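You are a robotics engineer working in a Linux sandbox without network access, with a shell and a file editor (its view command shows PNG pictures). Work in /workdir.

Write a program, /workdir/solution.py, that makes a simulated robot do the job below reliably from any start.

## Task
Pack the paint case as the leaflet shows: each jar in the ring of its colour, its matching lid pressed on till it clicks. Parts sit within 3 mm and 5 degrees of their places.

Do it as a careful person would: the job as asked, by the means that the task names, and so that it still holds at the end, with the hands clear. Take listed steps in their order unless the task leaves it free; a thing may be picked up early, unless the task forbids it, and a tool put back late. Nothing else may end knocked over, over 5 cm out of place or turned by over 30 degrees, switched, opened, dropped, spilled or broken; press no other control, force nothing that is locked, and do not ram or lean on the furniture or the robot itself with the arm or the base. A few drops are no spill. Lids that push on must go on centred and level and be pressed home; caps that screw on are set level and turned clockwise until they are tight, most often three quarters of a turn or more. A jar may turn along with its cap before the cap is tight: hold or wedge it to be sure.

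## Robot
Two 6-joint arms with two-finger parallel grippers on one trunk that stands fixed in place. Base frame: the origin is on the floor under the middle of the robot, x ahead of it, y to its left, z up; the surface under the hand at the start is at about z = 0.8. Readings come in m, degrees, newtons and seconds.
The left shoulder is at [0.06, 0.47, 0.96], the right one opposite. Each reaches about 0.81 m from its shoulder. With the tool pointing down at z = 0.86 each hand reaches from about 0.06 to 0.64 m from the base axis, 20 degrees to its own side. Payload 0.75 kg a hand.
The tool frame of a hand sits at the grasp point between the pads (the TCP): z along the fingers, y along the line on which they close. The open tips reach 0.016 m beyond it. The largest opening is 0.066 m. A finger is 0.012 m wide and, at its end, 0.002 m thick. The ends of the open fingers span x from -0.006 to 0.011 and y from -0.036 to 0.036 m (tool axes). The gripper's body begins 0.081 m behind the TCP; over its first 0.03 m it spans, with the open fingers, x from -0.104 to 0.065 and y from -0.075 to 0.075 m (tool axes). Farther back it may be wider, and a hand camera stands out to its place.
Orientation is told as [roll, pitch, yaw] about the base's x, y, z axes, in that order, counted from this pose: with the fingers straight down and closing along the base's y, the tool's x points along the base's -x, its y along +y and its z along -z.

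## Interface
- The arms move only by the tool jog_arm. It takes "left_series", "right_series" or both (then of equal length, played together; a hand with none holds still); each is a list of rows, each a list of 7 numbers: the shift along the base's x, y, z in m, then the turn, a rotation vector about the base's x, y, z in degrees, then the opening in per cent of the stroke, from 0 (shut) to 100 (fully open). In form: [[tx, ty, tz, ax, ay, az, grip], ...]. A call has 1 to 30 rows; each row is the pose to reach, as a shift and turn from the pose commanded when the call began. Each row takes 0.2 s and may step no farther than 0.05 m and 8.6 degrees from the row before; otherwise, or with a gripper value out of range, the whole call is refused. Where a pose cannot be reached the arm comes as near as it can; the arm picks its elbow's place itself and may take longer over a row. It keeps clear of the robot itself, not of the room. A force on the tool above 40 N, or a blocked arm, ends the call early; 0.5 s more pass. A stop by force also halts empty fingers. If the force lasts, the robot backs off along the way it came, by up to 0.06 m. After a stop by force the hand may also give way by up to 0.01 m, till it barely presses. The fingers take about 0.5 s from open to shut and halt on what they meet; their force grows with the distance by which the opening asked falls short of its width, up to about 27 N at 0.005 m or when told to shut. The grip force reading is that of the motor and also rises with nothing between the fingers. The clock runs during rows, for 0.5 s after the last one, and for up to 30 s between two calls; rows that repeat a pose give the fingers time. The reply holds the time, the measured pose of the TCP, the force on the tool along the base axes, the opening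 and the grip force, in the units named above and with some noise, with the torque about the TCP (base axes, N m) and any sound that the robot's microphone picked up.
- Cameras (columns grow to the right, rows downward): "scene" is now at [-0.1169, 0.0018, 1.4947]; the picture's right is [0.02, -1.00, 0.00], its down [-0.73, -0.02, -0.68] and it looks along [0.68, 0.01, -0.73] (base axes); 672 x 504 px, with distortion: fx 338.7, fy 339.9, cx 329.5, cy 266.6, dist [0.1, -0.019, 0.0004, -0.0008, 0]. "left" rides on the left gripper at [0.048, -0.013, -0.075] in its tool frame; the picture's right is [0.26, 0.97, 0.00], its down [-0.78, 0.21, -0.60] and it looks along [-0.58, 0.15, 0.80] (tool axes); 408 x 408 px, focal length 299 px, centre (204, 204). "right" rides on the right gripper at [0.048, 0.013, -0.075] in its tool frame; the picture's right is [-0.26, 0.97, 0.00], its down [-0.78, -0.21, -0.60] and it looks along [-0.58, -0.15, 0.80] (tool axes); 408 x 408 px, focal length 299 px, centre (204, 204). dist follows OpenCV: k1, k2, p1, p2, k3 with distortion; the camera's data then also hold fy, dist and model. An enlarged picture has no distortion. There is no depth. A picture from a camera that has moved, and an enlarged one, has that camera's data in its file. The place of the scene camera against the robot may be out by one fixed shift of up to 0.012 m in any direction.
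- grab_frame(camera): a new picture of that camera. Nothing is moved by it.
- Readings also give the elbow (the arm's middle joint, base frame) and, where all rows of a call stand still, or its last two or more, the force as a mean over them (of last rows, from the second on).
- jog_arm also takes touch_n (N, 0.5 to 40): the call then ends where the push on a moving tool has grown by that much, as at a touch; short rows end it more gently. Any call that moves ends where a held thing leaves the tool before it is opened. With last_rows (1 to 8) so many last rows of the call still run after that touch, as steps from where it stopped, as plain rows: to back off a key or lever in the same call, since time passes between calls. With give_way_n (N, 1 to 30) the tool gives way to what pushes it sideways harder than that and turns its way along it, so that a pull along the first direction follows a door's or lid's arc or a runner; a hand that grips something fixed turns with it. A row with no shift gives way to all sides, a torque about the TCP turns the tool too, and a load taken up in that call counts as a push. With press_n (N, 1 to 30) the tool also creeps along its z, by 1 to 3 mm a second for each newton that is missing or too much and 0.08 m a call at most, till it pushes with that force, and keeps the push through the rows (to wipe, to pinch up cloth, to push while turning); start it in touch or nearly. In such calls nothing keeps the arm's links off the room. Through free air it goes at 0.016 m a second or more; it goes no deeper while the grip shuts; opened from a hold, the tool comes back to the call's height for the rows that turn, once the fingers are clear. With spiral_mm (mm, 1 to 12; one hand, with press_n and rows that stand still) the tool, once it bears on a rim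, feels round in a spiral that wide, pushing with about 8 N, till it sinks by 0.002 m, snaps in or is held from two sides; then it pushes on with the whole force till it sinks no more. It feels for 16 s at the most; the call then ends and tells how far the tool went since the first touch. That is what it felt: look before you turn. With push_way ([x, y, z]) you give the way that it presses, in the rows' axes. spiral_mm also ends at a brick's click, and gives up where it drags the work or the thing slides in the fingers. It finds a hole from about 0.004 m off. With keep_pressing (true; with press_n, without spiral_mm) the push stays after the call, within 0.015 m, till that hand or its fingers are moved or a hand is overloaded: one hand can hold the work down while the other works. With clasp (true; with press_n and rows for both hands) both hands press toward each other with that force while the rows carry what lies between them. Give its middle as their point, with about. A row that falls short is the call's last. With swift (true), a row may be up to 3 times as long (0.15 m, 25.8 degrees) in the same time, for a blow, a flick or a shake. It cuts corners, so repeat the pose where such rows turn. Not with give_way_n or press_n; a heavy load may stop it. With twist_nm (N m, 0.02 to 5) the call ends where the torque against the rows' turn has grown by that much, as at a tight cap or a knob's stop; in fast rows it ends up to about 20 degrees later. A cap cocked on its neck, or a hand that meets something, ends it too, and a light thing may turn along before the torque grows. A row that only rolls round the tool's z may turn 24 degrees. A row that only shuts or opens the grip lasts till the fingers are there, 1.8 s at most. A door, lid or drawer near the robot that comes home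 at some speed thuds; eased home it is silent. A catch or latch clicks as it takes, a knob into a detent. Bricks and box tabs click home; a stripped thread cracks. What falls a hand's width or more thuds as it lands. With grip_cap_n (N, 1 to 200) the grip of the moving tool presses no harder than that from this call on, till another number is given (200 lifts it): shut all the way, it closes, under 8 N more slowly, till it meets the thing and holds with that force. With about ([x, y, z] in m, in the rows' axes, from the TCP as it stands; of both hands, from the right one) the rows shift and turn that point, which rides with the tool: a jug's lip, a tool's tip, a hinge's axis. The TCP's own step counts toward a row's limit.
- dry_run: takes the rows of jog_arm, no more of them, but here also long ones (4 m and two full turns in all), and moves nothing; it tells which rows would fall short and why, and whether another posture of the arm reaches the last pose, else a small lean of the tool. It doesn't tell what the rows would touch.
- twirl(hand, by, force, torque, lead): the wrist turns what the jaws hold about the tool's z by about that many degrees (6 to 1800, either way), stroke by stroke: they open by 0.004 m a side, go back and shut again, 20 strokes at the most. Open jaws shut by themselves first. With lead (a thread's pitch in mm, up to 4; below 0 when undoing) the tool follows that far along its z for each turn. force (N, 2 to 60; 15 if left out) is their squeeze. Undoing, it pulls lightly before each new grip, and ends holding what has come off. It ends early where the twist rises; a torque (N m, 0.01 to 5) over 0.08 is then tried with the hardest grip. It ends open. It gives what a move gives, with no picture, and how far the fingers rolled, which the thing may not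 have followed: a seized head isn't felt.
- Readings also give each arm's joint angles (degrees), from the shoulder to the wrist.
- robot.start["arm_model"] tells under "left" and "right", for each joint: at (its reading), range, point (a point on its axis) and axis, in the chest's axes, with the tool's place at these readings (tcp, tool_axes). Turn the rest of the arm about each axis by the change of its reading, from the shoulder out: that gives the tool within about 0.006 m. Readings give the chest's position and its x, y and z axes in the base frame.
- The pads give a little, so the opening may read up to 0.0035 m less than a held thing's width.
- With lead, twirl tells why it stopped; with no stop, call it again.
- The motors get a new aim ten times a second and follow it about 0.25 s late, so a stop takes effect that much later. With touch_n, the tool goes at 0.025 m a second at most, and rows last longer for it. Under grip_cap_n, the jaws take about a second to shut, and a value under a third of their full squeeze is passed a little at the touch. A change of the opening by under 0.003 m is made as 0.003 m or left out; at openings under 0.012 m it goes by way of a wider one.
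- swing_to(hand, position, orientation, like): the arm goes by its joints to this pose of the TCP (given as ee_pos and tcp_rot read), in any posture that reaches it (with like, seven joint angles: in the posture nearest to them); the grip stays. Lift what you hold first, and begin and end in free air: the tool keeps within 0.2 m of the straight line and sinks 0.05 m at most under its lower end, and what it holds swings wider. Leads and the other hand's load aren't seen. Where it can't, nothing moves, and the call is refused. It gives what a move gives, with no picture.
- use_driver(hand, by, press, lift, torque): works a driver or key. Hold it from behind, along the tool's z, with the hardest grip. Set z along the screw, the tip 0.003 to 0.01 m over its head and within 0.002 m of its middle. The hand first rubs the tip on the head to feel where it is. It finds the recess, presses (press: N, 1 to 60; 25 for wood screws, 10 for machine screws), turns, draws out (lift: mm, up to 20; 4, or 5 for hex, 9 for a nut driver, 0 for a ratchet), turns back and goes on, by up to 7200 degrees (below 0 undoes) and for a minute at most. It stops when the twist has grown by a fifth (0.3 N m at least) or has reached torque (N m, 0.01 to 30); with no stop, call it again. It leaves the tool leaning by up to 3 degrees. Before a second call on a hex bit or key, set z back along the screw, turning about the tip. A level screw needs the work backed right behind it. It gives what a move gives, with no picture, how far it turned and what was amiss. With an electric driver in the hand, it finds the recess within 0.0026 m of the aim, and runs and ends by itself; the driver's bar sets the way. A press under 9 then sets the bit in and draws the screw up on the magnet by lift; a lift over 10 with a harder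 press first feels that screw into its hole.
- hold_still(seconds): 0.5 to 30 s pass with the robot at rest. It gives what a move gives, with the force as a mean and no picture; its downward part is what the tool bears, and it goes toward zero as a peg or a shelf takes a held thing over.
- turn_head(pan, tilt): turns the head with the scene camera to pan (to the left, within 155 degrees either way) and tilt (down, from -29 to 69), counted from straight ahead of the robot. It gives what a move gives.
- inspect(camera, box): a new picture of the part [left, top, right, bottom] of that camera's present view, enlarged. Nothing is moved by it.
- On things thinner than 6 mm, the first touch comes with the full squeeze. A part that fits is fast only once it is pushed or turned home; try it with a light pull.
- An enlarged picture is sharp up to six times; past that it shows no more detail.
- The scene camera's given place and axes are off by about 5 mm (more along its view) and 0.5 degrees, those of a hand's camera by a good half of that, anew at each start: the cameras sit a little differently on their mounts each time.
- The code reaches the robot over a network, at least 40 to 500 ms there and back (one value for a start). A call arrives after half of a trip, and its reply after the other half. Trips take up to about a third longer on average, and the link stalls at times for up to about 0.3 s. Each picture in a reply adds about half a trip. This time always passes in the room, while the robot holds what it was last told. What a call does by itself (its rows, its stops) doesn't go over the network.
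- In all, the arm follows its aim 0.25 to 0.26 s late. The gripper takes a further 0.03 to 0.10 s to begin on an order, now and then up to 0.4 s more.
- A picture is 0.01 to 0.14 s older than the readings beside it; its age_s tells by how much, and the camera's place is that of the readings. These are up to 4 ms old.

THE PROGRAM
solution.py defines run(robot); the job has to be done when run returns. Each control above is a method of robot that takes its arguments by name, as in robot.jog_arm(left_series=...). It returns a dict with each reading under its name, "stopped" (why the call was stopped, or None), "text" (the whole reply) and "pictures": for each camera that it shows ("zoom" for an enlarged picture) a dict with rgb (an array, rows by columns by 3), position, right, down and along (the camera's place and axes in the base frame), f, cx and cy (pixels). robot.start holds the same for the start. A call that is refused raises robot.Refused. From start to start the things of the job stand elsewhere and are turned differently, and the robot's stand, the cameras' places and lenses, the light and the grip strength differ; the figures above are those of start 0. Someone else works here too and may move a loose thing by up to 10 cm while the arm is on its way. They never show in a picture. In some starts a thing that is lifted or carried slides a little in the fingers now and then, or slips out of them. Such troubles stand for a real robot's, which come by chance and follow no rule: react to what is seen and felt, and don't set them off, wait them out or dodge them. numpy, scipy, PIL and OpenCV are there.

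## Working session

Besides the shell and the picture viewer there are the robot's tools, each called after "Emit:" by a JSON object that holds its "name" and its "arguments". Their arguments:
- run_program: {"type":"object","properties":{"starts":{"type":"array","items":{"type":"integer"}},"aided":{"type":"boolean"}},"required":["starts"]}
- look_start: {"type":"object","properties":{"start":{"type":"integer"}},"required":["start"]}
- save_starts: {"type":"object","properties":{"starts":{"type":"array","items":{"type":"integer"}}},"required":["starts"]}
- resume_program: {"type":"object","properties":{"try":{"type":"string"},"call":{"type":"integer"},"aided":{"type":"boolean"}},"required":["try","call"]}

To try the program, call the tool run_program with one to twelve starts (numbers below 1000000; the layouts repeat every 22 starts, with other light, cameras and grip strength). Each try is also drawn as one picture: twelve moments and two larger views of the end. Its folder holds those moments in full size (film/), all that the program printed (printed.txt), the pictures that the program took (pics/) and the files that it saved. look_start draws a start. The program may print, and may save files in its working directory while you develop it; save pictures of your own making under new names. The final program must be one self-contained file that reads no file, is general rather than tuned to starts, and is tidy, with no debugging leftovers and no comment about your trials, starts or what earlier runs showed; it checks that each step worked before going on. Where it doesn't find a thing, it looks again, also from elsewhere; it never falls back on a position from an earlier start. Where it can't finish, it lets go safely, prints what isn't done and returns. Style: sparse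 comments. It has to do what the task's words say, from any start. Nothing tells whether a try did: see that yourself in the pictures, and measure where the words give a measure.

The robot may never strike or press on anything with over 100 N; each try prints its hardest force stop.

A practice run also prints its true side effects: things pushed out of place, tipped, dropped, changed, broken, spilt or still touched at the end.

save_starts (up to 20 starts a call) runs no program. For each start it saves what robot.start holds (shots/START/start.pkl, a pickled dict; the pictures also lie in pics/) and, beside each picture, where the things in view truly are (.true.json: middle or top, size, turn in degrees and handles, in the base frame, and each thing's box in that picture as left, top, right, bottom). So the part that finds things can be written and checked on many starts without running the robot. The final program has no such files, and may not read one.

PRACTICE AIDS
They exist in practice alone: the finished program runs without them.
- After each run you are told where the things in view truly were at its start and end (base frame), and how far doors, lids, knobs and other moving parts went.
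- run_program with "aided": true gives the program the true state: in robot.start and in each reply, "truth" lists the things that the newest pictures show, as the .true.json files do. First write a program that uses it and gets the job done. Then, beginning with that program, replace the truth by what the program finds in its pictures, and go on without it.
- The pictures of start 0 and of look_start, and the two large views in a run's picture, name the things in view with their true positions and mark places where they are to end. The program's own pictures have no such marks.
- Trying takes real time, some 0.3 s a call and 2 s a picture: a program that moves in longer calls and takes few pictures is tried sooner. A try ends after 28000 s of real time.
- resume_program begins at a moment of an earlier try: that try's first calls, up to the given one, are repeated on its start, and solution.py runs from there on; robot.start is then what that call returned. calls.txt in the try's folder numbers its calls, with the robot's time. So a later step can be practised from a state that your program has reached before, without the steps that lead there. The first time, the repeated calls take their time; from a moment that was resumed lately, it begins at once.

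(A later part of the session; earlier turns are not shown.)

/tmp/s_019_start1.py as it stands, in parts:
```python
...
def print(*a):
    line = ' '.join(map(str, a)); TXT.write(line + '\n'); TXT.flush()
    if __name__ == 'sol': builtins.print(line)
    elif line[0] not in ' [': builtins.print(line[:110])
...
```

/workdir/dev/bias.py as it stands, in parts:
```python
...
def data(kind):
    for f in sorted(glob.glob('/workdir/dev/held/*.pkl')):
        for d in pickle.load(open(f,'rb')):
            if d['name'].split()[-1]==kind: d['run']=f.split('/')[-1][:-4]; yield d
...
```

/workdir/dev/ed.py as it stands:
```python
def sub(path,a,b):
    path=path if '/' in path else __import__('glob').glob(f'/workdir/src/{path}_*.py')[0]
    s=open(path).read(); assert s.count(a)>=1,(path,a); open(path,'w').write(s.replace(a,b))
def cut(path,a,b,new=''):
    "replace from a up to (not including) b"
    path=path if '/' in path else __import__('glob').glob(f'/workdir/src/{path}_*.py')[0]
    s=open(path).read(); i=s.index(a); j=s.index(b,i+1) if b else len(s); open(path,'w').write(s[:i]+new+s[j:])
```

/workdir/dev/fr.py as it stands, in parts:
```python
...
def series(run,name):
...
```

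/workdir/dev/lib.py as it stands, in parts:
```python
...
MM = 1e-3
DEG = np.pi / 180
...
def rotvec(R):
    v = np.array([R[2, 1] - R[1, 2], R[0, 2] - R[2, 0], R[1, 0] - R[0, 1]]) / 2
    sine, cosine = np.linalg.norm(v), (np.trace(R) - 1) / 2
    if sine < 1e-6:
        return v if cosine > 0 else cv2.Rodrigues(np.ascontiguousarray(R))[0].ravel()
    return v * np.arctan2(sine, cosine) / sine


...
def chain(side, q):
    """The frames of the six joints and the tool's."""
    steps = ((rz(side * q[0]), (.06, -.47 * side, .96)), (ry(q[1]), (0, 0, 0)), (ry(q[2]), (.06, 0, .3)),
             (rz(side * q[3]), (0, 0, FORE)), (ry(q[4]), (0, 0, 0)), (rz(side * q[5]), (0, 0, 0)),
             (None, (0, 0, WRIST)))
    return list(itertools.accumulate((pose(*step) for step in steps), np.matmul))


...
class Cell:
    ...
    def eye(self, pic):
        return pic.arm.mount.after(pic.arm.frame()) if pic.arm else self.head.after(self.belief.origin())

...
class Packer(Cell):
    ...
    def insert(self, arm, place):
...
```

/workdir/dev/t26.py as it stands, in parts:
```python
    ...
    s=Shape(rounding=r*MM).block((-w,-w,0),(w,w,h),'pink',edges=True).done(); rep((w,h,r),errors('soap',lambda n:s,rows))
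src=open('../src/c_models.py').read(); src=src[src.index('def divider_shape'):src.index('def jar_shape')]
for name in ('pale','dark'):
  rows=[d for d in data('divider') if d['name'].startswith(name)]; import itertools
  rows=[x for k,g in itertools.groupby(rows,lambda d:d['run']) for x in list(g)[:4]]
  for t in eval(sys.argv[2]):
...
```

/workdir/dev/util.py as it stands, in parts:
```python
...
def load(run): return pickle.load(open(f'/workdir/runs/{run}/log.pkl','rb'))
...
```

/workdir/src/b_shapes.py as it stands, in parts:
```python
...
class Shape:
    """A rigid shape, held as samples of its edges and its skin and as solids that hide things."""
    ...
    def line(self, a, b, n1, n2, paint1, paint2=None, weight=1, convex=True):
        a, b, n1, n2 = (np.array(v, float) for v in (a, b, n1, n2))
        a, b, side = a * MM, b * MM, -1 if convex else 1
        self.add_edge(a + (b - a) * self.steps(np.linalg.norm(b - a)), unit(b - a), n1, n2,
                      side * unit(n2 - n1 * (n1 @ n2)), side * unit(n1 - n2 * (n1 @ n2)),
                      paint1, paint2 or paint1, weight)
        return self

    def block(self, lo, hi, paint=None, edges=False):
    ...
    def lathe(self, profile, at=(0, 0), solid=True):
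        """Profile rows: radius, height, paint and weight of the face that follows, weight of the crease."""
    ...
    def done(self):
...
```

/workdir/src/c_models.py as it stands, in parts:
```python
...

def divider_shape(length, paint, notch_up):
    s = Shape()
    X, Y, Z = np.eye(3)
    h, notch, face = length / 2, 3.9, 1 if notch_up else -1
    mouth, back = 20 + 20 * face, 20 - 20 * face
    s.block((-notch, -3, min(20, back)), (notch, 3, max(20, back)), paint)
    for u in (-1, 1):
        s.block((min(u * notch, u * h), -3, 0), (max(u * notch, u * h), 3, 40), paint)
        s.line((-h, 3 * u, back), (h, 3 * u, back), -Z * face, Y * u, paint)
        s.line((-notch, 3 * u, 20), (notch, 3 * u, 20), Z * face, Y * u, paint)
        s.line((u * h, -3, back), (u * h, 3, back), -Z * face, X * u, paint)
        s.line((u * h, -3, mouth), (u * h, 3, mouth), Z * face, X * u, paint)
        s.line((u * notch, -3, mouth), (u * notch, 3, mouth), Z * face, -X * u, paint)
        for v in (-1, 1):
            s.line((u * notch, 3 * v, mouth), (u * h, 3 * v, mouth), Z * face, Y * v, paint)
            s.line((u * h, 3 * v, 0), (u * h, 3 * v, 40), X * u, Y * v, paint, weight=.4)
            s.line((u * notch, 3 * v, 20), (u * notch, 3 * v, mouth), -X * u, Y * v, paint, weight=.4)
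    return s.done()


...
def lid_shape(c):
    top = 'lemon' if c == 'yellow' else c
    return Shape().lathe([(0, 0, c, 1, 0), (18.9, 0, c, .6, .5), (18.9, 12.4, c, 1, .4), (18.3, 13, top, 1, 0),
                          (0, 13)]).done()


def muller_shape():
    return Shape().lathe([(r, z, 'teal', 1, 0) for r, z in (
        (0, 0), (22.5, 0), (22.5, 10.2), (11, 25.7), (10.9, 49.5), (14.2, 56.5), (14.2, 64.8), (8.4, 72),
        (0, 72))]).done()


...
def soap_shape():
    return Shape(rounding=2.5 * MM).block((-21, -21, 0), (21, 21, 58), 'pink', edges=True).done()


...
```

```bash
cd /workdir && sed -n 290,540p src/j_job.py; cat dev/hook.py dev/ed.py dev/lg.sh dev/opt.py dev/dbg.py
```

```text
    def insert(self, arm, place):
        thing, aim = arm.load, Aim(place)
        catches = np.array(CATCHES.get(thing.name) or CATCHES[thing.kind]) * MM
        self.travel(arm, aim.at(catches[0] + 14 * MM) @ inv(thing.value))
        self.check_hold(arm)
        self.look(arm, thing)
        arm.clicked = False
        for attempt in range(12):
            self.arrive(arm, aim.at(catches[0] + 4 * MM))
            if thing.kind == 'divider' or attempt % 2 == 0:
                self.look(arm, thing)
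            if self.enter(arm, aim, catches):
                break
            self.carry_to(arm, raised(thing.pose, catches[0] + 6 * MM - self.misfit(thing)[1]), 4 * MM)
        else:
            raise Trouble(f'the {thing.name} does not go in')
        if thing.kind == 'lid':
            self.press(arm, lambda: self.misfit(thing)[1])
        elif thing.kind == 'tool':
            self.centre(arm, place)
        else:
            self.sink(arm, place)
        self.release(arm, self.case)
        if thing.kind == 'lid' and arm.clicked:
            self.closed.add(thing)
        self.look(arm, thing, scene=False)
        note(self, 'placed', thing, arm)

    def enter(self, arm, aim, catches):
        """Lowers the held thing gently past each edge on which it can catch; tells if it got by them all."""
        thing = arm.load
        self.arrive(arm, aim.at(catches[0] + 3 * MM))
        note(self, 'ready', thing, arm)
        for number, catch in enumerate(catches):
            for again in range(6 if number == 2 else 1):
                if again or self.misfit(thing)[1] > catch + 7 * MM:
                    self.carry_to(arm, aim.at(catch + 3 * MM), free=True)
                stuck = self.carry_to(arm, aim.at(catch - 3.5 * MM)) > 2 * MM
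                note(self, 'peck', thing, arm, catch, stuck)
                if not stuck or arm.clicked:
                    break
                aim.missed(thing.pose)
            else:
                return False
            if thing.kind == 'divider' and catch < 30 * MM:
                thing.fade(1, self.slip(thing) * .2 ** 2)
                self.look(arm, thing)
                ends = carry(thing.pose, np.outer([-1, 1], [thing.shape.hi[0], 0, 0]))[:, 2] - aim.at(catch)[2, 3]
                note(self, 'ends', thing, arm, ends)
                if ends.max() > -1 * MM:
                    return False
        return True

    def sink(self, arm, place, doubt=4 * MM):
        """Lowers the held thing until it stands on ground that is no more than doubt above its place."""
        thing = arm.load
        target = height = thing.pose[2, 3] - place()[2, 3]
        while True:
            target = max(target - 14 * MM, doubt - MM) if target > doubt + MM else target - 3 * MM
            lag, before = self.carry_to(arm, raised(place(), target)), height
            height = target + lag
            if height < doubt and lag > 1.2 * MM and (height < 1.5 * MM or before - height < .8 * MM) or height < -5 * MM:
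                break
            if lag > 10 * MM:
                raise Trouble(f'the {thing.name} is caught on the way down')
            if thing.kind == 'tool' and height > doubt + 3 * MM and before - height > 3 * MM:
                arm.anchor(arm.slack)
                target = height
        note(self, 'sunk', thing, arm)

    def centre(self, arm, place):
        """Sets a tool down until it stands in the middle of its compartment."""
        thing, drift = arm.load, np.zeros(3)
        for tolerance in np.array([1, 1.1, 1.2, 1.4, 1.6, np.inf]) * MM:
            self.sink(arm, lambda: shifted(place(), -drift))
            if self.misfit(thing)[0] < tolerance:
                return
            drift[:2] += .4 * (thing.pose - place())[:2, 3]
            for height in (5, 4):
                self.carry_to(arm, shifted(raised(place(), height * MM), -drift), free=True)

    def press(self, arm, above):
        """Pushes a lid straight down, harder and harder until it clicks, and eases off again."""
        start, lead, relaxed = arm.pose, np.zeros(6), arm.give(1)
        for force in range(3, 42, 4):
            if arm.clicked or above() < -3.5 * MM:
                break
            upright = arm.solve(raised(start, arm.pose[2, 3] - start[2, 3]))[0]
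            lead += .6 * (upright - arm.q)
            aim = upright + lead + arm.give(force)
            reply = arm.jog([(arm.aim + aim) / 2, aim])
            note(self, 'press', arm.load, arm, force, above(), start, reply)
            if reply['stopped']:
                return
        aim = arm.q + relaxed
        arm.jog([arm.aim + (aim - arm.aim) * k / 3 for k in (1, 2, 3)])
        arm.slack = relaxed

    def press_home(self, lid):
        """Presses a lid that lies on its jar with the shut fingertips."""
        top = carry(lid.pose, UP * lid.shape.hi[2])
        turns = [pointing(yaw, lean) for yaw in np.arange(24) * np.pi / 12 for lean in np.arange(5) * 11 * DEG]
        tools = np.array([pose(R, top - R @ FINGERTIP) for R in turns])
        terrain = self.terrain(lid, *self.jar_of(lid))
        costs = np.array([ease(arm, tools, 0, terrain, TABLE) for arm in self.arms])
        a, k = np.unravel_index(costs.argmin(), costs.shape)
        arm, R = self.arms[a], turns[k]
        self.park(self.other(arm))
        arm.grip = 0
        self.hover(arm, raised(tools[k], 25 * MM))
        self.look(arm, lid)
        T = pose(R, carry(lid.pose, UP * lid.shape.hi[2]) - R @ FINGERTIP)
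        for _ in range(2):
            arm.follow(arm.run_up(raised(T, 5 * MM), -UP, 8 * MM))
        arm.clicked = False
        arm.straight(raised(T, -1 * MM), 2 * MM, free=False)
        self.press(arm, lambda: arm.pose[2, 3] - T[2, 3] + 4 * MM)
        if arm.clicked:
            self.closed.add(lid)
        arm.straight(raised(arm.pose, 30 * MM), 6 * MM)
        lid.loosen(1 * MM, 2 * DEG)
        self.look(arm, lid)
        note(self, 'pressed', lid, arm)

    def release(self, arm, holder):
        thing = arm.load
        thing.put(thing.pose, spread(1 * MM, 1.5 * DEG), holder)
        arm.load, thing.checked = None, True
        arm.squeeze(arm.width + 2 * LET_GO + 1.5 * MM)
        arm.anchor(arm.slack)
        arm.straight(raised(backed(arm.pose, 20 * MM), 30 * MM), 6 * MM)

    # ------------------------------------------------------------ the whole

    def attempt(self, step, *arguments):
        """Takes a step. If it goes wrong, gets the hands clear, looks at the table if need be, and gives False."""
        try:
            step(*arguments)
            return True
        except self.mishaps as trouble:
            print(trouble)
            lost = isinstance(trouble, Lost)
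        for arm in self.arms:
            try:
                if arm.pose[2, 3] < TABLE + .12:
                    arm.anchor(0 * arm.slack)
                    arm.straight(raised(arm.pose, 50 * MM), 6 * MM)
                if arm.load:
                    self.check_hold(arm)
            except self.mishaps:
                lost = True
        try:
            if lost:
                self.take_stock(self.panorama())
        except self.mishaps as trouble:
            print(trouble)
        return False

    def advance(self, thing):
        if not self.case.known:
            self.take_stock(self.panorama())
        elif thing.holder in self.arms:
            self.deliver(thing.holder)
        elif not thing.known or self.doubtful(thing):
            self.seek(thing)
        elif self.placed(thing):
            self.press_home(thing)
        else:
            self.fetch(thing)

    def pack(self, thing):
        troubles = 0
        for _ in range(24):
            if self.done(thing) or troubles > 6:
                break
            troubles += (not self.attempt(self.advance, thing)) * (1 if thing.known else 2)
        for _ in range(3):
            if thing.holder in self.arms:
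                self.attempt(self.set_down, thing.holder, self.origin)

    def easiest(self, things):
        """Of things that may go in any order: one with room around it, far places first."""
        def rank(thing):
            if not thing.known:
                return 2, 0
            route = Route(self.arms, thing, [(self.goal(thing), 0)], self.terrain(thing, *self.jar_of(thing)))
            picks = min(rate(arm, thing, thing.pose, TAKE, route.terrain)[0].min() for arm in self.arms)
            return int(picks > CROWDED or tilt(thing.pose) > 40 * DEG), -route.held.min()
        return min(things, key=rank) if len(things) > 1 else things[0]

    def pack_all(self):
        for step in STEPS:
            things = [self.things[name] for name in step]
            things = [t for t in things if all(self.done(jar) for jar in self.jar_of(t))]
            while things := [t for t in things if not self.done(t)]:
                thing = self.easiest(things)
                self.pack(thing)
                things.remove(thing)
                if thing.holder in self.arms or thing.kind == 'divider' and not self.done(thing):
                    return
            if step == ['soap']:
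                self.attempt(self.review)
                for thing in self.things.values():
                    if thing.kind == 'tool' and thing.holder is self.case:
                        self.pack(thing)

    def review(self):
        """Looks over all that is in the case, from above and with a hand's camera."""
        for arm in self.arms:
            self.park(arm)
        packed = [t for t in self.known() if t.holder is self.case and not any(t in self.jar_of(c) for c in self.closed)]
        for thing in packed:
            thing.loosen(.6 * MM, .6 * DEG)
        self.case.loosen([1 * MM, 1 * MM, 0], [0, 0, .3 * DEG])
        verdicts = [self.observe(self.scene_picture(raised(self.case.pose, .03)[:3, 3], .19), self.case, *packed)]
        for arm, u in zip(self.arms, (-62, CROSSING)):
            point = carry(self.case.pose, np.array([u, 0, RIM]) * MM)
            if any(gap(t.pose, pose(None, point))[0] < .08 for t in packed):
                verdicts.append(self.observe(self.view(arm, point, arm.side * 30 * DEG), self.case, *packed))
                self.park(arm)
        for thing, *seen in list(zip([self.case] + packed, *verdicts))[1:]:
            note(self, 'review', thing, arm)
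            if False in seen and True not in seen:
                self.closed.discard(thing)
                self.lose(thing)

    def undone(self):
        return [name for step in STEPS for name in step if not self.done(self.things[name])]

    def work(self):
        self.begin()
        for _ in range(3):
            self.pack_all()
            if any(arm.load for arm in self.arms):
                break
            self.attempt(self.review)
            if not self.undone():
                break


def run(robot):
    packer = Packer(robot)
    for step in [packer.work] + [functools.partial(packer.park, arm) for arm in packer.arms]:
        try:
            step()
        except packer.mishaps as trouble:
            print(trouble)
    print('Not done: ' + ', '.join(packer.undone()) if packer.undone() else 'The case is packed.')


# ---- dev hook
import pickle, time
np.set_printoptions(precision=2, suppress=True, linewidth=170)
LOG = []
import builtins
TXT = open('log.txt', 'w'); SHORT = []
def print(*a):
    line = ' '.join(map(str, a)); TXT.write(line + '\n'); TXT.flush()
    if __name__ == 'sol': builtins.print(line)
    elif line[0] not in ' [': builtins.print(line[:110])
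class Logged:
    def __init__(s, robot):
        s.robot = robot; s.start = robot.start; s.Refused = robot.Refused; s.n = 0; s.truth = {}; s.clock = 0
        s.keep('start', {}, s.start)
    def keep(s, name, k, r):
        LOG.append((name, k, r)); s.clock = r.get('clock', s.clock)
        for t in r.get('truth', []):
            n = t['name']
            for w in (' pigment', 'teal stone ', 'brown binder ', 'white mixing ', 'pink brush ', 'beech paint '): n = n.replace(w, '')
            s.truth[n.replace('jar lid', 'lid')] = dict(t, call=s.n)
    def __getattr__(s, name):
        def f(**k):
            r = getattr(s.robot, name)(**k); s.n += 1; s.keep(name, k, r); return r
        return f
def dump(): pickle.dump(LOG, open('log.pkl', 'wb'))
VERB = [1]; SAVE = [0]
def trace(cell, pic, thing, sight, T, d, S, share, there):
    R = cell.robot; T2 = T @ twist(d)
    if VERB[0] > 1 or (VERB[0] and not there):
        print(f'   [{R.n}] {pic.arm.name if pic.arm else "scene"} {thing.name} share {share:.2f} paint {sight.painted(T2):.2f} d', d[:3] * 1e3, d[3:] / DEG, f'mah {np.sqrt(d @ np.linalg.solve(S, d)):.1f}', '' if there else 'LOST', '' if there or not len(sight.skin(T2)[0]) else np.percentile(pic.colour(sight.skin(T2)[0]), [20, 50, 80], axis=0).T.ravel())
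    if SAVE[0]:
        k = 2 if pic.arm else 1
        if not hasattr(pic, 'dbg'): pic.dbg = cv2.resize((np.clip(pic.rgb, 0, 1) ** .7 * 255).astype('u1'), None, fx=k, fy=k, interpolation=cv2.INTER_CUBIC)[..., ::-1].copy(); pic.n = R.n
        for u in sight.outline(T2, 1500)[1]: cv2.circle(pic.dbg, tuple(((u * k - .5) * 16).astype(int)), 11, (255, 255, 0) if there else (0, 0, 255), -1, cv2.LINE_AA, 4)
        cv2.imwrite(f'ov_{pic.n:04d}.jpg', pic.dbg)
def err(A, B):
    "A relative to B: world shift mm, world turn deg"
    return np.r_[(A[:3, 3] - B[:3, 3]) * 1e3, rotvec(A[:3, :3] @ B[:3, :3].T) / DEG]
def true_pose(R, name):
    t = R.truth[name]; return pose(rz(t['yaw'] * DEG), [*t['centre'][:2], t['foot_top_z'][0]])
def trace_search(cell, thing, found, pic):
    f = sorted([(round(float(m), 2), round(tilt(B) / DEG), tuple((B[:2, 3] * 1e3).round().astype(int).tolist())) for m, B in found], reverse=True)
    if not f or f[0][0] < .5 or cell.robot.n > 20: print('  search', pic.arm.name[0] if pic.arm else 's', thing.name, f[:3])
def true_off(cell, thing):
    "true middle of the thing in the case frame, from its goal"
    R = cell.robot
    if thing.name not in R.truth or 'case' not in R.truth: return ''
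    t = R.truth[thing.name]; C = true_pose(R, 'case'); G = inv(cell.case.pose) @ cell.goal(thing)
    return f"true@{t['call']} {(carry(inv(C), np.array(t['centre'])) - carry(G, thing.shape.middle)) * 1e3} tilt {t['tilt']}"
def note(cell, what, thing, arm, *a):
    n = cell.robot.n
    def off():
        G = cell.goal(thing); E = inv(cell.case.pose[:, :] ) @ thing.pose; G = inv(cell.case.pose) @ G; e = err(E, G)
        e[3:5] = np.cross(UP, E[:3, 2])[:2] / DEG; e[5] = wrap((heading(E[:, 0]) - heading(G[:, 0])) * thing.turns) / max(thing.turns, 1) / DEG
        return e
    lean = np.arccos(-arm.pose[2, 2].clip(-1, 1)) / DEG
    if what == 'fetch': s = f'{arm.name} cost {a[0]:.1f} lean {np.arccos(-a[1].tool[2, 2]) / DEG:.0f} pinch {carry(a[1].tool, PINCH) * 1e3} tilt {tilt(thing.pose) / DEG:.0f} stops {len(cell.route.stops)} t={time.time() - T0:.0f} clock={cell.robot.clock:.0f}'
    elif what == 'grasp': s = f'{err(arm.pose, a[0])} lean {lean:.0f} z {thing.pose[2, 3]:.4f}'
    elif what == 'deliver': s = f'cost {a[0]:.1f} stop {a[1]} w {arm.width * 1e3:.1f} ' + (str(cell.route.stops[a[1]][0][:3, 2:].T.ravel()) if a[1] else '')
    elif what == 'press': s = f'F {a[0]} above {a[1] * 1e3:.1f} drift {err(arm.pose, a[2])} read {a[3][arm.name + "_wrist_force"]} {arm.clicked} {a[3]["stopped"] or ""}'
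    elif what == 'ends': s = f'{a[0] * 1e3} {off()}'
    elif what == 'peck': s = f'{a[0] * 1e3:.0f} {"STUCK" if a[1] else "ok"} {off()}'
    elif what == 'ready': s = f'{off()} lean {lean:.0f}'
    else: s = f'{off()} {true_off(cell, thing)}'
    print(('' if what == 'fetch' else '  ') + f'[{n}] {what} {thing.name if thing else ""} {s}')
T0 = time.time(); _run = run
def run(robot):
    R = Logged(robot)
    try: _run(R)
    finally: dump(); print(f'END calls {R.n} t={time.time() - T0:.0f} clock={R.clock:.0f}')
def sub(path,a,b):
    path=path if '/' in path else __import__('glob').glob(f'/workdir/src/{path}_*.py')[0]
    s=open(path).read(); assert s.count(a)>=1,(path,a); open(path,'w').write(s.replace(a,b))
def cut(path,a,b,new=''):
    "replace from a up to (not including) b"
    path=path if '/' in path else __import__('glob').glob(f'/workdir/src/{path}_*.py')[0]
    s=open(path).read(); i=s.index(a); j=s.index(b,i+1) if b else len(s); open(path,'w').write(s[:i]+new+s[j:])
#!/bin/bash
# lg.sh RUN : compact log
grep -v -E "^  \[[0-9]+\] (ready|press |ends)" /workdir/runs/$1/log.txt | python3 -c "
import sys,re
out=[]
for l in sys.stdin:
    l=l.rstrip(); m=re.match(r'\s*\[(\d+)\] (\w+) (.*)',l)
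    if m and m[2]=='fetch':
        k=re.match(r'(.*?) (left|right) cost (\S+) lean (\S+) pinch \[(.*?)\] tilt (\d+) stops (\d+)',m[3]); out.append(f'\n[{m[1]}] {k[1]} {k[2][0]} c{k[3]} l{k[4]} t{k[6]}'+(f' s{k[7]}' if k[7]!='1' else ''))
    elif m and m[2]=='deliver':
        k=re.search(r'cost (\S+) stop (\d+)',m[3]); out.append(f' >c{k[1]}'+(f' RELAY' if k[2]!='0' else ''))
    elif m and m[2]=='peck': out.append('x' if 'STUCK' in l else '.')
    elif m and m[2]=='review': pass
    elif m and m[2]=='sunk': out.append('_')
    elif m and m[2]=='grasp': out.append(' g')
    elif m and m[2] in('placed','pressed'): out.append(' '+m[2][:3]+' '+re.sub(r'\s+',' ',l[l.find('true@')+8:]) if 'true@' in l else ' '+m[2][:3])
    elif 'LOST' in l: out.append(f' L({m[2][0]}:{m[3].split(\" share\")[0]})')
    elif l.startswith('  search'): out.append(' S:'+l[9:60])
    else: out.append('\n  !! '+l[:150])
print(''.join(out))"
VERB[0]=1; SAVE[0]=0
VERB[0]=2; SAVE[0]=1
```

```bash
cd /workdir/dev && cat > /tmp/e1.py <<'EOF'
import sys; sys.path.insert(0,'/workdir/dev')
from ed import *
cut('c',"    return Shape().lathe([(0, 0, c, 1, 0), (18.9, 0","\n\n\ndef muller_shape","""    return Shape().lathe([(0, 0, c, 1, 0), (18.85, 0, c, .4, .5), (18.85, 11.6, c, 1, .1), (18, 12.6, top, 1, .65),
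                          (0, 12.6)]).done()""")
sub('c',"rounding=2.5 * MM","rounding=2.8 * MM")
cut('c',"def divider_shape","\n\n\ndef jar_shape",'''def divider_shape(length, paint, notch_up):
    s = Shape()
    X, Y, Z = np.eye(3)
    h, t, notch, face = length / 2, 2.82, 3.9, 1 if notch_up else -1
    mouth, back = 20 + 20 * face, 20 - 20 * face
    s.block((-notch, -t, min(20, back)), (notch, t, max(20, back)), paint)
    for u in (-1, 1):
        s.block((min(u * notch, u * h), -t, 0), (max(u * notch, u * h), t, 40), paint)
        s.line((-h, t * u, back), (h, t * u, back), -Z * face, Y * u, paint)
        s.line((-notch, t * u, 20), (notch, t * u, 20), Z * face, Y * u, paint)
        s.line((u * h, -t, back), (u * h, t, back), -Z * face, X * u, paint)
        s.line((u * h, -t, mouth), (u * h, t, mouth), Z * face, X * u, paint)
        s.line((u * notch, -t, mouth), (u * notch, t, mouth), Z * face, -X * u, paint)
        for v in (-1, 1):
            s.line((u * notch, t * v, mouth), (u * h, t * v, mouth), Z * face, Y * v, paint)
            s.line((u * h, t * v, 0), (u * h, t * v, 40), X * u, Y * v, paint, weight=.4)
            s.line((u * notch, t * v, 20), (u * notch, t * v, mouth), -X * u, Y * v, paint, weight=.4)
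    return s.done()''')
EOF
python3 /tmp/e1.py; cat t20.py; cat td.py; cat tall.sh; cat bias.py | head -50; cat t27.py; ls held ../runs | head -80
```

```text
from at import *
g,P=at('021_start2',24)
globals().update({k:v for k,v in g.items() if k not in ('print','__name__')})
cup=P.things['cup']; 
import pickle
L=pickle.load(open('/workdir/runs/021_start2/log.pkl','rb'))
print([ (n,L[n][0]) for n in range(20,28)])
arm=P.arms[1]; pic=P.picture([L[24][2]['pictures']['right']],arm)
print(cup.known,cup.hints and [(round(tilt(B)/DEG),B[:3,3]) for B in cup.hints])
flip=pose(None,cup.shape.middle)@pose(rx(np.pi))@pose(None,-cup.shape.middle)
for B in cup.hints[:2]+[cup.pose]:
  for X in (B,B@flip):
    m,most,Y=P.judge(pic,cup,X); m2,most2,Z=P.judge(P.map,cup,Y); print(round(m,2),round(most,2),round(tilt(Y)/DEG),Y[:3,3],'|',round(m2,2),round(most2,2),round(tilt(Z)/DEG))
cv2.imwrite('/tmp/m.jpg',(np.clip(P.map.rgb,0,1)[...,::-1]*255)[::2,::2])
ims=[]
for p in (pic,P.map):
  for X in (cup.pose,cup.pose@flip):
    m,most,Y=P.judge(p,cup,X); T=inv(P.eye(p)[0])@Y; s=P.sight(p,cup,T)
    d,_,share=s.locate(T,rest_doubt(Y,2*MM),np.inf); print(share,s.painted(T),s.spilt(T))
    c=p.project(carry(T,cup.shape.middle)); r=.045*p.f/T[2,3]; k=200/r
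    M=np.array([[k,0,200-k*(c[0]-.5)],[0,k,200-k*(c[1]-.5)]]); im=cv2.warpAffine((np.clip(p.rgb,0,1)[...,::-1]*255).astype('u1'),M,(400,400),flags=cv2.INTER_CUBIC)
    for u in s.outline(T,900)[1]: cv2.circle(im,tuple(((u-c)*k+200).astype(int)),1,(0,0,255),-1)
    ims.append(im)
cv2.imwrite('/tmp/m.jpg',np.hstack(ims))
"""offline detector test: td.py RUN...   (uses the first panorama of a run; caches it)"""
import sys,time,lib,os
from util import *
class Fake:
    def __init__(s,L): s.start=L[0][2]
def ts(cell,thing,found,pic): thing.found=sorted([(round(float(m),2),round(tilt(B)/DEG),tuple((B[:2,3]*1e3).round().astype(int).tolist())) for m,B in found],reverse=True)
lib.trace=lambda *a:None; lib.trace_search=ts
def head(run):
    f=f'/workdir/dev/pan/{run}.pkl'
    if not os.path.exists(f):
        os.makedirs('/workdir/dev/pan',exist_ok=True); L=load(run); k=[i for i,l in enumerate(L) if l[0]=='inspect'][7]; pickle.dump(L[:k+1],open(f,'wb'))
    return pickle.load(open(f,'rb'))
def setup(run):
    L=head(run); TR=truth(L); cell=Cell(Fake(L)); Z=zooms(L)
    for n,k,r in L[:4]:
        for a in cell.arms:
            if n!='grab_frame': a.read(r)
    cell.overview=L[4][2]['pictures']['scene']; cell.head.value=camera_pose(cell.overview); pic=cell.picture(Z[:8]); cell.find_case(pic); pic=cell.balance(pic)
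    return cell,pic,TR
def test(run,verbose=0):
    cell,pic,TR=setup(run); t=time.time(); cell.take_stock(pic)
    off=cell.case.pose[:3,3]-[*TR['case']['centre'][:2],.8]; out=[]
    for n,th in cell.things.items():
        if n=='case': continue
        f=getattr(th,'found',[]); other=[x for x in f if np.hypot(*(np.array(x[2])-f[0][2]))>25][:1]
        if not th.known: out.append(f'MISSING {n} {f[:3]}'); continue
        bad=th.grips and bool(f[0][0]<.5 or (other and other[0][0]>f[0][0]-.12)); s=''
        if n in TR:
            e=(carry(th.pose,th.shape.middle)-off-TR[n]['centre'])*1e3; s=f'{e.round()} tilt {tilt(th.pose)/DEG:.0f}/{TR[n]["tilt"]}'
            if np.linalg.norm(e)>16 or abs(tilt(th.pose)/DEG-TR[n]['tilt'])>6: bad=True; s='WRONG '+s
        if bad or verbose: out.append(f'{n} {s} {f[0]} {other}')
    print(run+f' {time.time()-t:.0f}s',*out,sep='\n   ',flush=True)
    im=overlay(pic,[(Sight(pic,t.shape,UP),inv(cell.head.value)@t.pose) for t in cell.known()],1,20); cv2.imwrite(f'/tmp/d_{run.split("start")[1]}.jpg',im[...,::-1])
    return cell,pic
if __name__=='__main__':
    for r in sys.argv[1:]: test(r if '_' in r else '009_start'+r)
#!/bin/bash
cd /workdir/dev; R=($(ls pan | sed s/.pkl//)); n=${#R[@]}; export OMP_NUM_THREADS=1
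python3 td.py ${R[@]:0:$((n/2))} > /tmp/td_a.txt 2>&1 & python3 td.py ${R[@]:$((n/2))} > /tmp/td_b.txt 2>&1; wait
cat /tmp/td_a.txt /tmp/td_b.txt | cut -c1-150 | grep -B1 "^ " | grep -v "^--"
"""bias of free fits of held things against the truth"""
import sys,glob,pickle,lib
from lib import *
np.set_printoptions(precision=2,suppress=True,linewidth=170)
def shape_of(name):
    w=name.split()
    if w[-1]=='lid': return lib.lid_shape(w[0])
    if w[-1]=='jar': return lib.jar_shape(w[0])
    if w[-1]=='divider': return lib.divider_shape(*((141,'walnut',False) if w[0]=='dark' else (125,'birch',True)))
    return getattr(lib,name+'_shape')()
def data(kind):
    for f in sorted(glob.glob('/workdir/dev/held/*.pkl')):
        for d in pickle.load(open(f,'rb')):
            if d['name'].split()[-1]==kind: d['run']=f.split('/')[-1][:-4]; yield d
def setup(d,shape):
    pic=Picture(d['shots'],d['gain']); back=inv(d['eye'])
    return Sight(pic,shape,back[:3,2],[(finger_shape(d['width']),back@d['tool'],-.8*MM)]),back@d['poses'][d['name']]
def true_in_belief(d,ref):
    "true middle, carried into the believed frame by way of a reference thing"
    t,r=d['truth'][d['name']],d['truth'][ref]
    B=d['poses'][ref]; mid=carry(B,UP*.023 if ref!='case' else UP*.0175)
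    turn=0 if ref!='case' else wrap(heading(B[:,0])-r['yaw']*DEG)*0
    return mid+rz(turn)@(np.array(t['centre'])-r['centre'])
def errors(kind,shapes=None,rows=None):
    out=[]
    for d in rows or data(kind):
        ref=d['name'].replace('lid','jar') if kind=='lid' else 'case'
        if ref not in d['truth']: continue
        shape=(shapes or shape_of)(d['name']); s,T=setup(d,shape)
        e,info,share=s.locate(T,spread(2*MM,1.5*DEG),np.inf); B=d['eye']@T@twist(e)
        X=true_in_belief(d,ref); v=unit(X-d['eye'][:3,3]); h=unit(v*[1,1,0]); 
        err=(carry(B,shape.middle)-X)*1e3; old=(carry(d['poses'][d['name']],shape.middle)-X)*1e3
        out.append((d['run'],d['n'],d['name'],np.arcsin(-v[2])/DEG,err@h,err@np.cross(UP,h),err[2],old@h,old@np.cross(UP,h),old[2],share,B[:3,2]@h/DEG))
    return out
def table(out):
    import itertools
    for k,g in itertools.groupby(out,lambda o:(o[0],o[2])):
        g=list(g); a=np.array([x[3:] for x in g]); print(f'{k[0]:11} {k[1]:13} n{len(g):2d} elev {a[:,0].mean():3.0f} free',a[:,1:4].mean(0),'filter',a[:,4:7].mean(0),f'share {a[:,7].mean():.2f} lean {a[:,8].mean():.1f}')
if __name__=='__main__':
    for k in sys.argv[1:]: table(errors(k))
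from fr import *
import sys
S=series(sys.argv[1],sys.argv[2]); lo,hi=int(sys.argv[3]),int(sys.argv[4]); p=None
for s in S:
    n,qs,q,M,st,w=s
    if lo<=n<=hi: print(n,f'{len(qs)-1:2d} z{M[2,3]*1e3:6.1f}','e',' '.join(f'{v:5.2f}' for v in (qs[-1]-q)/DEG),'| dq',' '.join(f'{v:5.2f}' for v in (q-p[2])/DEG),'| last',' '.join(f'{v:5.2f}' for v in (qs[-1]-qs[max(len(qs)-3,0)])/DEG))
    p=s
../runs:
003_start3
004_start0
005_start8
006_start8
007_start8
008_start8
009_start110
009_start111
009_start112
009_start113
009_start114
009_start115
009_start116
009_start117
009_start118
009_start119
009_start120
010_start118
011_start121
012_start8
013_start8
014_start8
015_start8
016_start8
017_start8
018_start8
018_start9
019_start0
019_start1
019_start4
019_start7
020_start209
020_start210
020_start211
020_start212
020_start213
020_start214
020_start215
020_start216
020_start217
020_start218
020_start219
020_start224
021_start2
021_start4

held:
018_start8.pkl
018_start9.pkl
019_start0.pkl
019_start1.pkl
019_start7.pkl
021_start2.pkl
021_start4.pkl
```

```bash
cd /workdir/dev && cat fr.py at.py util.py | cut -c1-200; python3 t27.py 021_start4 right 150 185
```

```text
import sys,pickle
from lib import *
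np.set_printoptions(precision=2,suppress=True,linewidth=170)
def series(run,name):
    L=pickle.load(open(f'../runs/{run}/log.pkl','rb')); side=-1 if name=='left' else 1
    def rd(r):
        a,b,c=np.array(r[name+'_tcp_rot'])*DEG; return pose(rz(c)@ry(b)@rx(a)@DOWN,r[name+'_ee_pos'])
    C=rd(L[0][2]); out=[]
    for n,(f,k,r) in enumerate(L):
        if f=='jog_arm' and name+'_series' in k:
            rows=np.array(k[name+'_series'])
            Ts=[pose(twist(np.r_[0,0,0,w[3:6]*DEG])[:3,:3]@C[:3,:3],C[:3,3]+w[:3]) for w in rows]
            qs=solve(side,np.array([C]+Ts))[0]; C=Ts[-1]; M=rd(r)
            out.append((n,qs,solve(side,M)[0],M,bool(r['stopped']),r[name+'_width']))
            if r['stopped']: C=M
    return out
if __name__=='__main__':
  for run in sys.argv[1:]:
    for name in ('left','right'):
        S=series(run,name); res=[]
        for j in range(6):
            d=[]
            for a,b,c in zip(S,S[1:],S[2:]):
                if a[4] or b[4] or c[4] or min(b[3][2,3],c[3][2,3])<.875: continue
                if np.linalg.norm(b[3][:3,3]-c[3][:3,3])>.06: continue
                def last(s,p):
                    q=s[1][:,j]; mv=s[2][j]-p[2][j]
                    return np.sign(q[-1]-q[max(len(q)-4,0)]), abs(q[-1]-q[max(len(q)-4,0)])
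                (s1,m1),(s2,m2)=last(b,a),last(c,b)
                if s1*s2<0 and abs(c[2][j]-b[2][j])>.15*DEG and np.sign(c[2][j]-b[2][j])==s2 and np.sign(b[2][j]-a[2][j])==s1:
                    d.append(s2*((c[1][-1,j]-c[2][j])-(b[1][-1,j]-b[2][j]))/2/DEG)
            res.append(f'{np.median(d):5.2f}±{(np.percentile(d,75)-np.percentile(d,25))/1.35:4.2f}({len(d):2d})' if len(d)>2 else '      -       ')
        print(run,name[0],*res)
"""replay a run with its own program up to call N and give the packer:  g,P=at(run,N)"""
import sys,os,pickle
from replay import Replay,module
class Stop(BaseException): pass
def at(run,n,src=None,quiet=True,save=0):
    os.makedirs('/tmp/rp',exist_ok=True); os.chdir('/tmp/rp')
    g=module(src or f'/workdir/runs/{run}/solution.py'); g['SAVE'][0]=save
    if quiet: g['print']=lambda *a:None
    R=Replay(run); box={}
    class Cut(Replay):
        def __init__(s): s.__dict__.update(R.__dict__)
        def __getattr__(s,name):
            f=Replay.__getattr__(s,name)
            def h(**k):
                if s.i>=n: raise Stop
                return f(**k)
            return h
    init=g['Packer'].__init__
    def new(s,robot): box['P']=s; init(s,robot)
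    g['Packer'].__init__=new
    try: g['run'](Cut())
    except Stop: pass
    return g,box['P']
import sys,pickle; sys.path.insert(0,'/workdir/dev')
from lib import *
from mont import mont
np.set_printoptions(precision=2,suppress=True,linewidth=170)
def load(run): return pickle.load(open(f'/workdir/runs/{run}/log.pkl','rb'))
def zooms(L): return [r['pictures']['zoom'] for n,k,r in L if n=='inspect']
def truth(L):
    T={}
    for n,k,r in L[::-1]:
        for t in r.get('truth',[]): T[t['name'].replace(' pigment','').replace('jar lid','lid').replace('teal stone ','').replace('brown binder ','').replace('white mixing ','').replace('pink brush ',
    return T
def overlay(pic,items,scale=2,crop=None,gain=1):
    im=cv2.resize((np.clip(pic.rgb*gain,0,1)*255).astype('u1'),None,fx=scale,fy=scale,interpolation=cv2.INTER_CUBIC); A=[]
    for sight,T in items:
        E,uv,n=sight.outline(T,3000); A.append(uv)
        for u in uv: cv2.circle(im,tuple(((u*scale-.5)*16).astype(int)),12,(0,255,255),-1,cv2.LINE_AA,4)
    if crop is not None and len(np.vstack(A)):
        A=np.vstack(A); lo=np.maximum((A.min(0)-crop)*scale,0).astype(int); hi=((A.max(0)+crop)*scale).astype(int); im=im[lo[1]:hi[1],lo[0]:hi[0]]
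    return im
150  4 z 914.0 e  0.41  0.39 -1.05 -1.21 -0.13  0.91 | dq  0.07  3.13 -0.32 -0.95 -2.46  0.19 | last  0.09  2.01 -0.49 -0.32 -1.09  0.16
152  3 z 899.5 e  0.37  0.34 -1.02 -0.76 -0.06  0.73 | dq  0.13  1.94 -0.70  0.34 -0.81  0.35 | last  0.03  1.27 -0.47  0.20 -0.48  0.11
153  3 z 888.8 e  0.18  0.43 -1.08 -0.95  0.08  0.47 | dq -0.04  1.26 -0.16 -0.14 -1.22 -0.06 | last -0.13  0.90 -0.16 -0.22 -0.71 -0.13
154  4 z 881.6 e  0.42  0.48 -1.37 -1.11  0.29  0.88 | dq -0.01  0.75  0.03  0.55 -0.60 -0.54 | last  0.09  0.41 -0.13  0.05 -0.19 -0.06
155  2 z 881.7 e  0.41  0.46 -1.30 -0.99  0.26  0.81 | dq  0.01  0.03 -0.07 -0.12  0.03  0.08 | last  0.00  0.00  0.00  0.00  0.00  0.00
156 10 z 918.3 e  0.37 -1.94 -0.86 -1.08  0.01  0.46 | dq  0.04 -0.88 -5.75 -0.49  7.80  0.67 | last  0.00 -0.28 -1.22 -0.01  1.51  0.04
158  7 z 935.9 e  0.38 -0.10 -0.43 -0.84  0.03  0.63 | dq  0.67 -0.55 -2.35 -2.42  2.04 10.76 | last  0.09  0.16  3.29 -0.30 -2.62  1.56
161  7 z 923.9 e  0.15  0.11 -0.91 -0.61  0.32  0.26 | dq -0.13  0.07  2.22  1.01 -2.37  0.25 | last -0.00  0.09  0.60 -0.00 -0.69  0.00
164  7 z 924.0 e  0.05  0.09 -0.61 -0.68  0.26  0.30 | dq  0.04  0.11 -0.14 -0.09 -0.44 -0.44 | last -0.00  0.10  0.59 -0.00 -0.69  0.00
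165  4 z 919.2 e  0.18  0.34 -0.44 -0.76  0.07  0.35 | dq -0.23 -0.07  1.03 -0.51 -0.94  0.14 | last -0.05  0.09  0.59 -0.21 -0.56  0.02
166  3 z 928.0 e  0.30 -1.34 -0.93 -1.21  0.17  0.59 | dq -0.25 -0.05 -1.58  0.04  1.54 -0.18 | last -0.09 -0.29 -0.67 -0.28  0.82  0.04
167  7 z 924.6 e  0.19  0.14 -0.49 -0.61  0.23  0.41 | dq  0.35  0.02  0.60  0.27 -0.44  0.11 | last -0.00  0.10  0.59 -0.00 -0.69  0.01
168  7 z 919.4 e  0.24  0.23 -1.20 -0.83  0.60  0.40 | dq  0.09 -0.01  0.97  0.28 -0.58  0.14 | last -0.00  0.11  0.58 -0.00 -0.68  0.00
169  2 z 918.8 e  0.47  0.48 -1.11 -1.28  0.40  0.55 | dq  0.02  0.07  0.06 -0.25 -0.50 -0.20 | last  0.25  0.32  0.15 -0.71 -0.70 -0.05
170  3 z 932.2 e  0.26 -1.17 -0.80 -0.91 -0.07  0.39 | dq -0.02 -0.04 -2.47 -0.41  2.23 -0.03 | last -0.13 -0.29 -0.70 -0.02  0.89 -0.13
171  7 z 927.6 e  0.07  0.34 -0.63 -0.50  0.16  0.27 | dq  0.18  0.01  0.84  0.12 -0.67  0.29 | last -0.00  0.09  0.60 -0.00 -0.69  0.01
174  7 z 922.6 e  0.18  0.11 -0.27 -0.91  0.02  0.66 | dq -0.28  0.15  0.70  0.73 -0.75 -0.51 | last -0.00  0.11  0.57 -0.00 -0.68  0.00
175  3 z 915.9 e  0.46  0.11 -0.31 -1.14 -0.04  0.73 | dq  0.03  0.01  1.23 -0.69 -1.14  0.45 | last  0.08  0.01  0.79 -0.28 -0.79  0.26
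176  6 z 902.6 e  0.23  0.35 -0.59 -0.98  0.19  0.70 | dq -0.03  0.29  2.09 -0.04 -2.57 -0.13 | last -0.02  0.19  0.58  0.04 -0.77 -0.00
177  6 z 888.5 e  0.47  0.29 -0.53 -0.79  0.21  0.66 | dq  0.02  1.03  0.89  0.50 -1.85  0.07 | last  0.02  0.33  0.30  0.11 -0.60  0.00
178  3 z 883.1 e  0.46  0.40 -0.65 -0.96  0.24  0.52 | dq  0.04  0.20  0.68 -0.49 -0.85  0.04 | last  0.02  0.20  0.36 -0.17 -0.55 -0.05
179  2 z 881.3 e  0.43  0.37 -0.40 -0.96  0.11  0.53 | dq  0.03  0.19  0.03 -0.01 -0.32  0.02 | last  0.00  0.16  0.29 -0.01 -0.45  0.02
180  2 z 881.3 e  0.44  0.60 -0.28 -0.96  0.07  0.55 | dq -0.00 -0.06  0.17 -0.01 -0.41 -0.02 | last  0.00  0.17  0.28 -0.00 -0.45 -0.01
181  4 z 884.9 e  0.38 -1.32 -0.97 -0.92  0.22  0.81 | dq  0.11  0.05 -0.90 -0.06  1.36 -0.08 | last  0.02 -0.28 -0.28 -0.00  0.55  0.02
182  1 z 881.8 e  0.18 -1.54 -0.04 -0.85 -0.20  0.79 | dq -0.08 -0.03  0.66  0.78 -0.48  0.08 | last -0.28 -0.25  1.59  0.86 -0.90  0.06
183  2 z 881.6 e  0.04 -0.13 -0.57 -1.42  0.33  0.55 | dq  0.13 -0.49  1.07 -0.33 -1.37  0.01 | last -0.01  0.93  0.54 -0.90 -0.84 -0.22
184  3 z 885.2 e  0.16 -1.12 -1.63 -0.75  0.64  0.43 | dq -0.21 -0.12 -0.56 -0.49  1.02  0.01 | last -0.06 -0.21 -0.41  0.12  0.62 -0.07
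185  1 z 886.3 e  0.17  0.55 -1.71 -0.71  0.58  0.46 | dq -0.01  0.08 -0.35  0.74  0.34 -0.18 | last -0.01  1.76 -0.44  0.78  0.28 -0.15
```

```bash
cd /workdir/dev && cat > t28.py <<'EOF'
from fr import *
import sys
run,name=sys.argv[1:3]; side=-1 if name=='left' else 1
L=pickle.load(open(f'../runs/{run}/log.pkl','rb'))
S=series(run,name); lo,hi=int(sys.argv[3]),int(sys.argv[4]); p=None
for s in S:
    n,qs,q,M,st,w=s
    C=chain(side,qs[-1])[-1]; C0=chain(side,qs[max(len(qs)-3,0)])[-1]
    if lo<=n<=hi: print(n,f'{len(qs)-1:2d} z{M[2,3]*1e3:6.1f}','M-C',' '.join(f'{v:6.1f}' for v in (M-C)[:3,3]*1e3),'|',' '.join(f'{v:5.2f}' for v in rotvec(M[:3,:3]@C[:3,:3].T)/DEG),'| last',' '.join(f'{v:5.1f}' for v in (C-C0)[:3,3]*1e3), '| j', L[n][2][name+'_joint angles'], f"{L[n][2]['clock']-L[n-1][2].get('clock',0):.1f}" if 'clock' in L[n-1][2] else '')
    p=s
EOF
python3 t28.py 021_start4 right 150 185
```

```text
150  4 z 914.0 M-C   -3.6   -2.8   -2.3 |  0.39  1.10  0.23 | last   3.9   2.2 -16.2 | j [31.9, 36.9, 0.0, 64.5, 5.0, 61.9, -9.9] 
152  3 z 899.5 M-C   -2.8   -3.5   -2.6 |  0.09  0.87  0.17 | last   1.6   2.1  -9.6 | j [32.1, 38.9, 0.0, 63.7, 5.3, 61.1, -9.4] 
153  3 z 888.8 M-C   -4.0   -1.3   -1.9 |  0.38  0.88  0.04 | last   2.9  -0.7  -7.6 | j [32.0, 40.2, 0.0, 63.6, 5.2, 59.9, -9.6] 1.3
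154  4 z 881.6 M-C   -3.3   -3.3   -2.8 |  0.41  0.89  0.13 | last   0.0   1.2  -3.2 | j [32.0, 40.9, 0.0, 63.6, 5.7, 59.4, -10.0] 1.6
155  2 z 881.7 M-C   -3.0   -3.4   -2.7 |  0.34  0.83  0.10 | last   0.0   0.0   0.0 | j [32.0, 40.9, 0.0, 63.5, 5.6, 59.4, -10.0] 1.4
156 10 z 918.3 M-C   -3.3   -2.6  -25.0 | -0.67  2.83 -0.06 | last  -0.2  -0.0   9.0 | j [32.1, 40.0, 0.0, 57.8, 5.1, 67.2, -9.2] 2.8
158  7 z 935.9 M-C   -0.6   -1.8   -3.6 |  0.29  0.76  0.15 | last  -2.5  -1.8 -19.5 | j [32.8, 39.5, 0.0, 55.4, 2.7, 69.2, 1.4] 
161  7 z 923.9 M-C   -2.2   -1.0   -4.0 |  0.19  0.67  0.01 | last  -0.0  -0.1  -4.0 | j [32.6, 39.6, 0.0, 57.6, 3.8, 66.9, 1.6] 
164  7 z 924.0 M-C   -2.1    0.6   -2.4 |  0.37  0.52  0.14 | last  -0.0  -0.1  -4.0 | j [32.7, 39.6, 0.0, 57.7, 3.6, 66.3, 1.2] 
165  4 z 919.2 M-C   -1.4   -0.2    0.9 |  0.53  0.37  0.05 | last   0.2  -1.3  -4.1 | j [32.5, 39.6, 0.0, 58.5, 3.0, 65.5, 1.4] 1.5
166  3 z 928.0 M-C   -3.3   -1.2  -19.3 | -0.24  2.30  0.14 | last   0.8  -1.5   6.3 | j [32.2, 39.6, 0.0, 56.9, 3.1, 67.0, 1.2] 1.4
167  7 z 924.6 M-C   -0.9   -0.6   -1.3 |  0.36  0.35  0.12 | last  -0.0  -0.1  -4.0 | j [32.6, 39.6, 0.0, 57.6, 3.4, 66.6, 1.4] 2.1
168  7 z 919.4 M-C   -2.2   -1.4   -4.3 |  0.40  0.67 -0.01 | last  -0.0  -0.1  -4.0 | j [32.7, 39.6, 0.0, 58.4, 3.6, 66.1, 1.5] 2.2
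169  2 z 918.8 M-C   -1.8   -2.2   -1.3 |  0.82  0.78 -0.14 | last   1.1   1.1  -3.6 | j [32.7, 39.6, 0.0, 58.6, 3.5, 65.5, 1.2] 1.1
170  3 z 932.2 M-C   -3.1   -1.7  -17.0 | -0.42  2.12  0.04 | last   0.5  -1.3   6.5 | j [32.7, 39.6, 0.0, 56.2, 2.9, 67.7, 1.4] 1.5
171  7 z 927.6 M-C   -1.9   -0.2   -0.1 |  0.29  0.33  0.12 | last  -0.0  -0.1  -4.0 | j [32.8, 39.7, 0.0, 56.8, 3.2, 67.2, 1.5] 2.2
174  7 z 922.6 M-C   -1.3    0.4   -0.3 |  0.55  0.48  0.33 | last  -0.0  -0.1  -4.0 | j [32.6, 39.7, 0.0, 57.7, 3.8, 66.3, 1.1] 
175  3 z 915.9 M-C   -0.4   -1.6   -0.7 |  0.67  0.68  0.07 | last  -0.4  -0.4  -4.2 | j [32.6, 39.8, 0.0, 58.9, 3.2, 65.2, 1.5] 1.4
176  6 z 902.6 M-C   -1.6   -0.3    0.4 |  0.63  0.42  0.25 | last  -0.0  -0.1  -4.8 | j [32.6, 40.1, 0.0, 60.9, 3.1, 62.7, 1.4] 1.9
177  6 z 888.5 M-C    0.3   -2.7    0.1 |  0.49  0.31 -0.02 | last  -0.0   0.5  -4.6 | j [32.6, 41.1, 0.0, 61.9, 3.7, 60.8, 1.4] 2.0
178  3 z 883.1 M-C   -0.3   -2.5    0.5 |  0.66  0.42 -0.20 | last   0.1  -0.3  -3.8 | j [32.6, 41.3, 0.0, 62.6, 3.1, 59.9, 1.5] 1.3
179  2 z 881.3 M-C    0.1   -1.8    1.7 |  0.71  0.34 -0.16 | last  -0.0  -0.1  -3.0 | j [32.7, 41.4, 0.0, 62.7, 3.1, 59.5, 1.5] 1.3
180  2 z 881.3 M-C    0.8   -1.5    4.7 |  0.87  0.08 -0.15 | last  -0.0  -0.1  -3.0 | j [32.7, 41.4, 0.0, 62.7, 3.1, 59.2, 1.5] 1.1
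181  4 z 884.9 M-C   -3.6   -3.7  -19.2 | -0.55  2.06  0.19 | last  -0.4   0.0   4.0 | j [32.8, 41.4, 0.0, 61.9, 3.0, 60.5, 1.4] 1.7
182  1 z 881.8 M-C   -2.6   -0.8  -16.2 | -0.44  1.78  0.39 | last  -2.8  -2.3  -6.2 | j [32.7, 41.4, 0.0, 62.6, 3.8, 60.0, 1.5] 0.9
183  2 z 881.6 M-C   -3.4    2.3   -4.2 |  0.83  0.94  0.12 | last   0.9  -2.8 -12.1 | j [32.8, 40.9, 0.0, 63.6, 3.5, 58.7, 1.5] 1.1
184  3 z 885.2 M-C   -5.6   -3.0  -20.9 | -0.63  2.08  0.06 | last   0.1  -0.2   4.1 | j [32.6, 40.8, 0.0, 63.0, 3.1, 59.7, 1.5] 1.4
185  1 z 886.3 M-C   -4.4   -2.4   -4.0 |  0.17  0.76  0.08 | last  -2.0   1.4 -15.8 | j [32.6, 40.9, 0.0, 62.7, 3.7, 60.0, 1.3] 0.9
```

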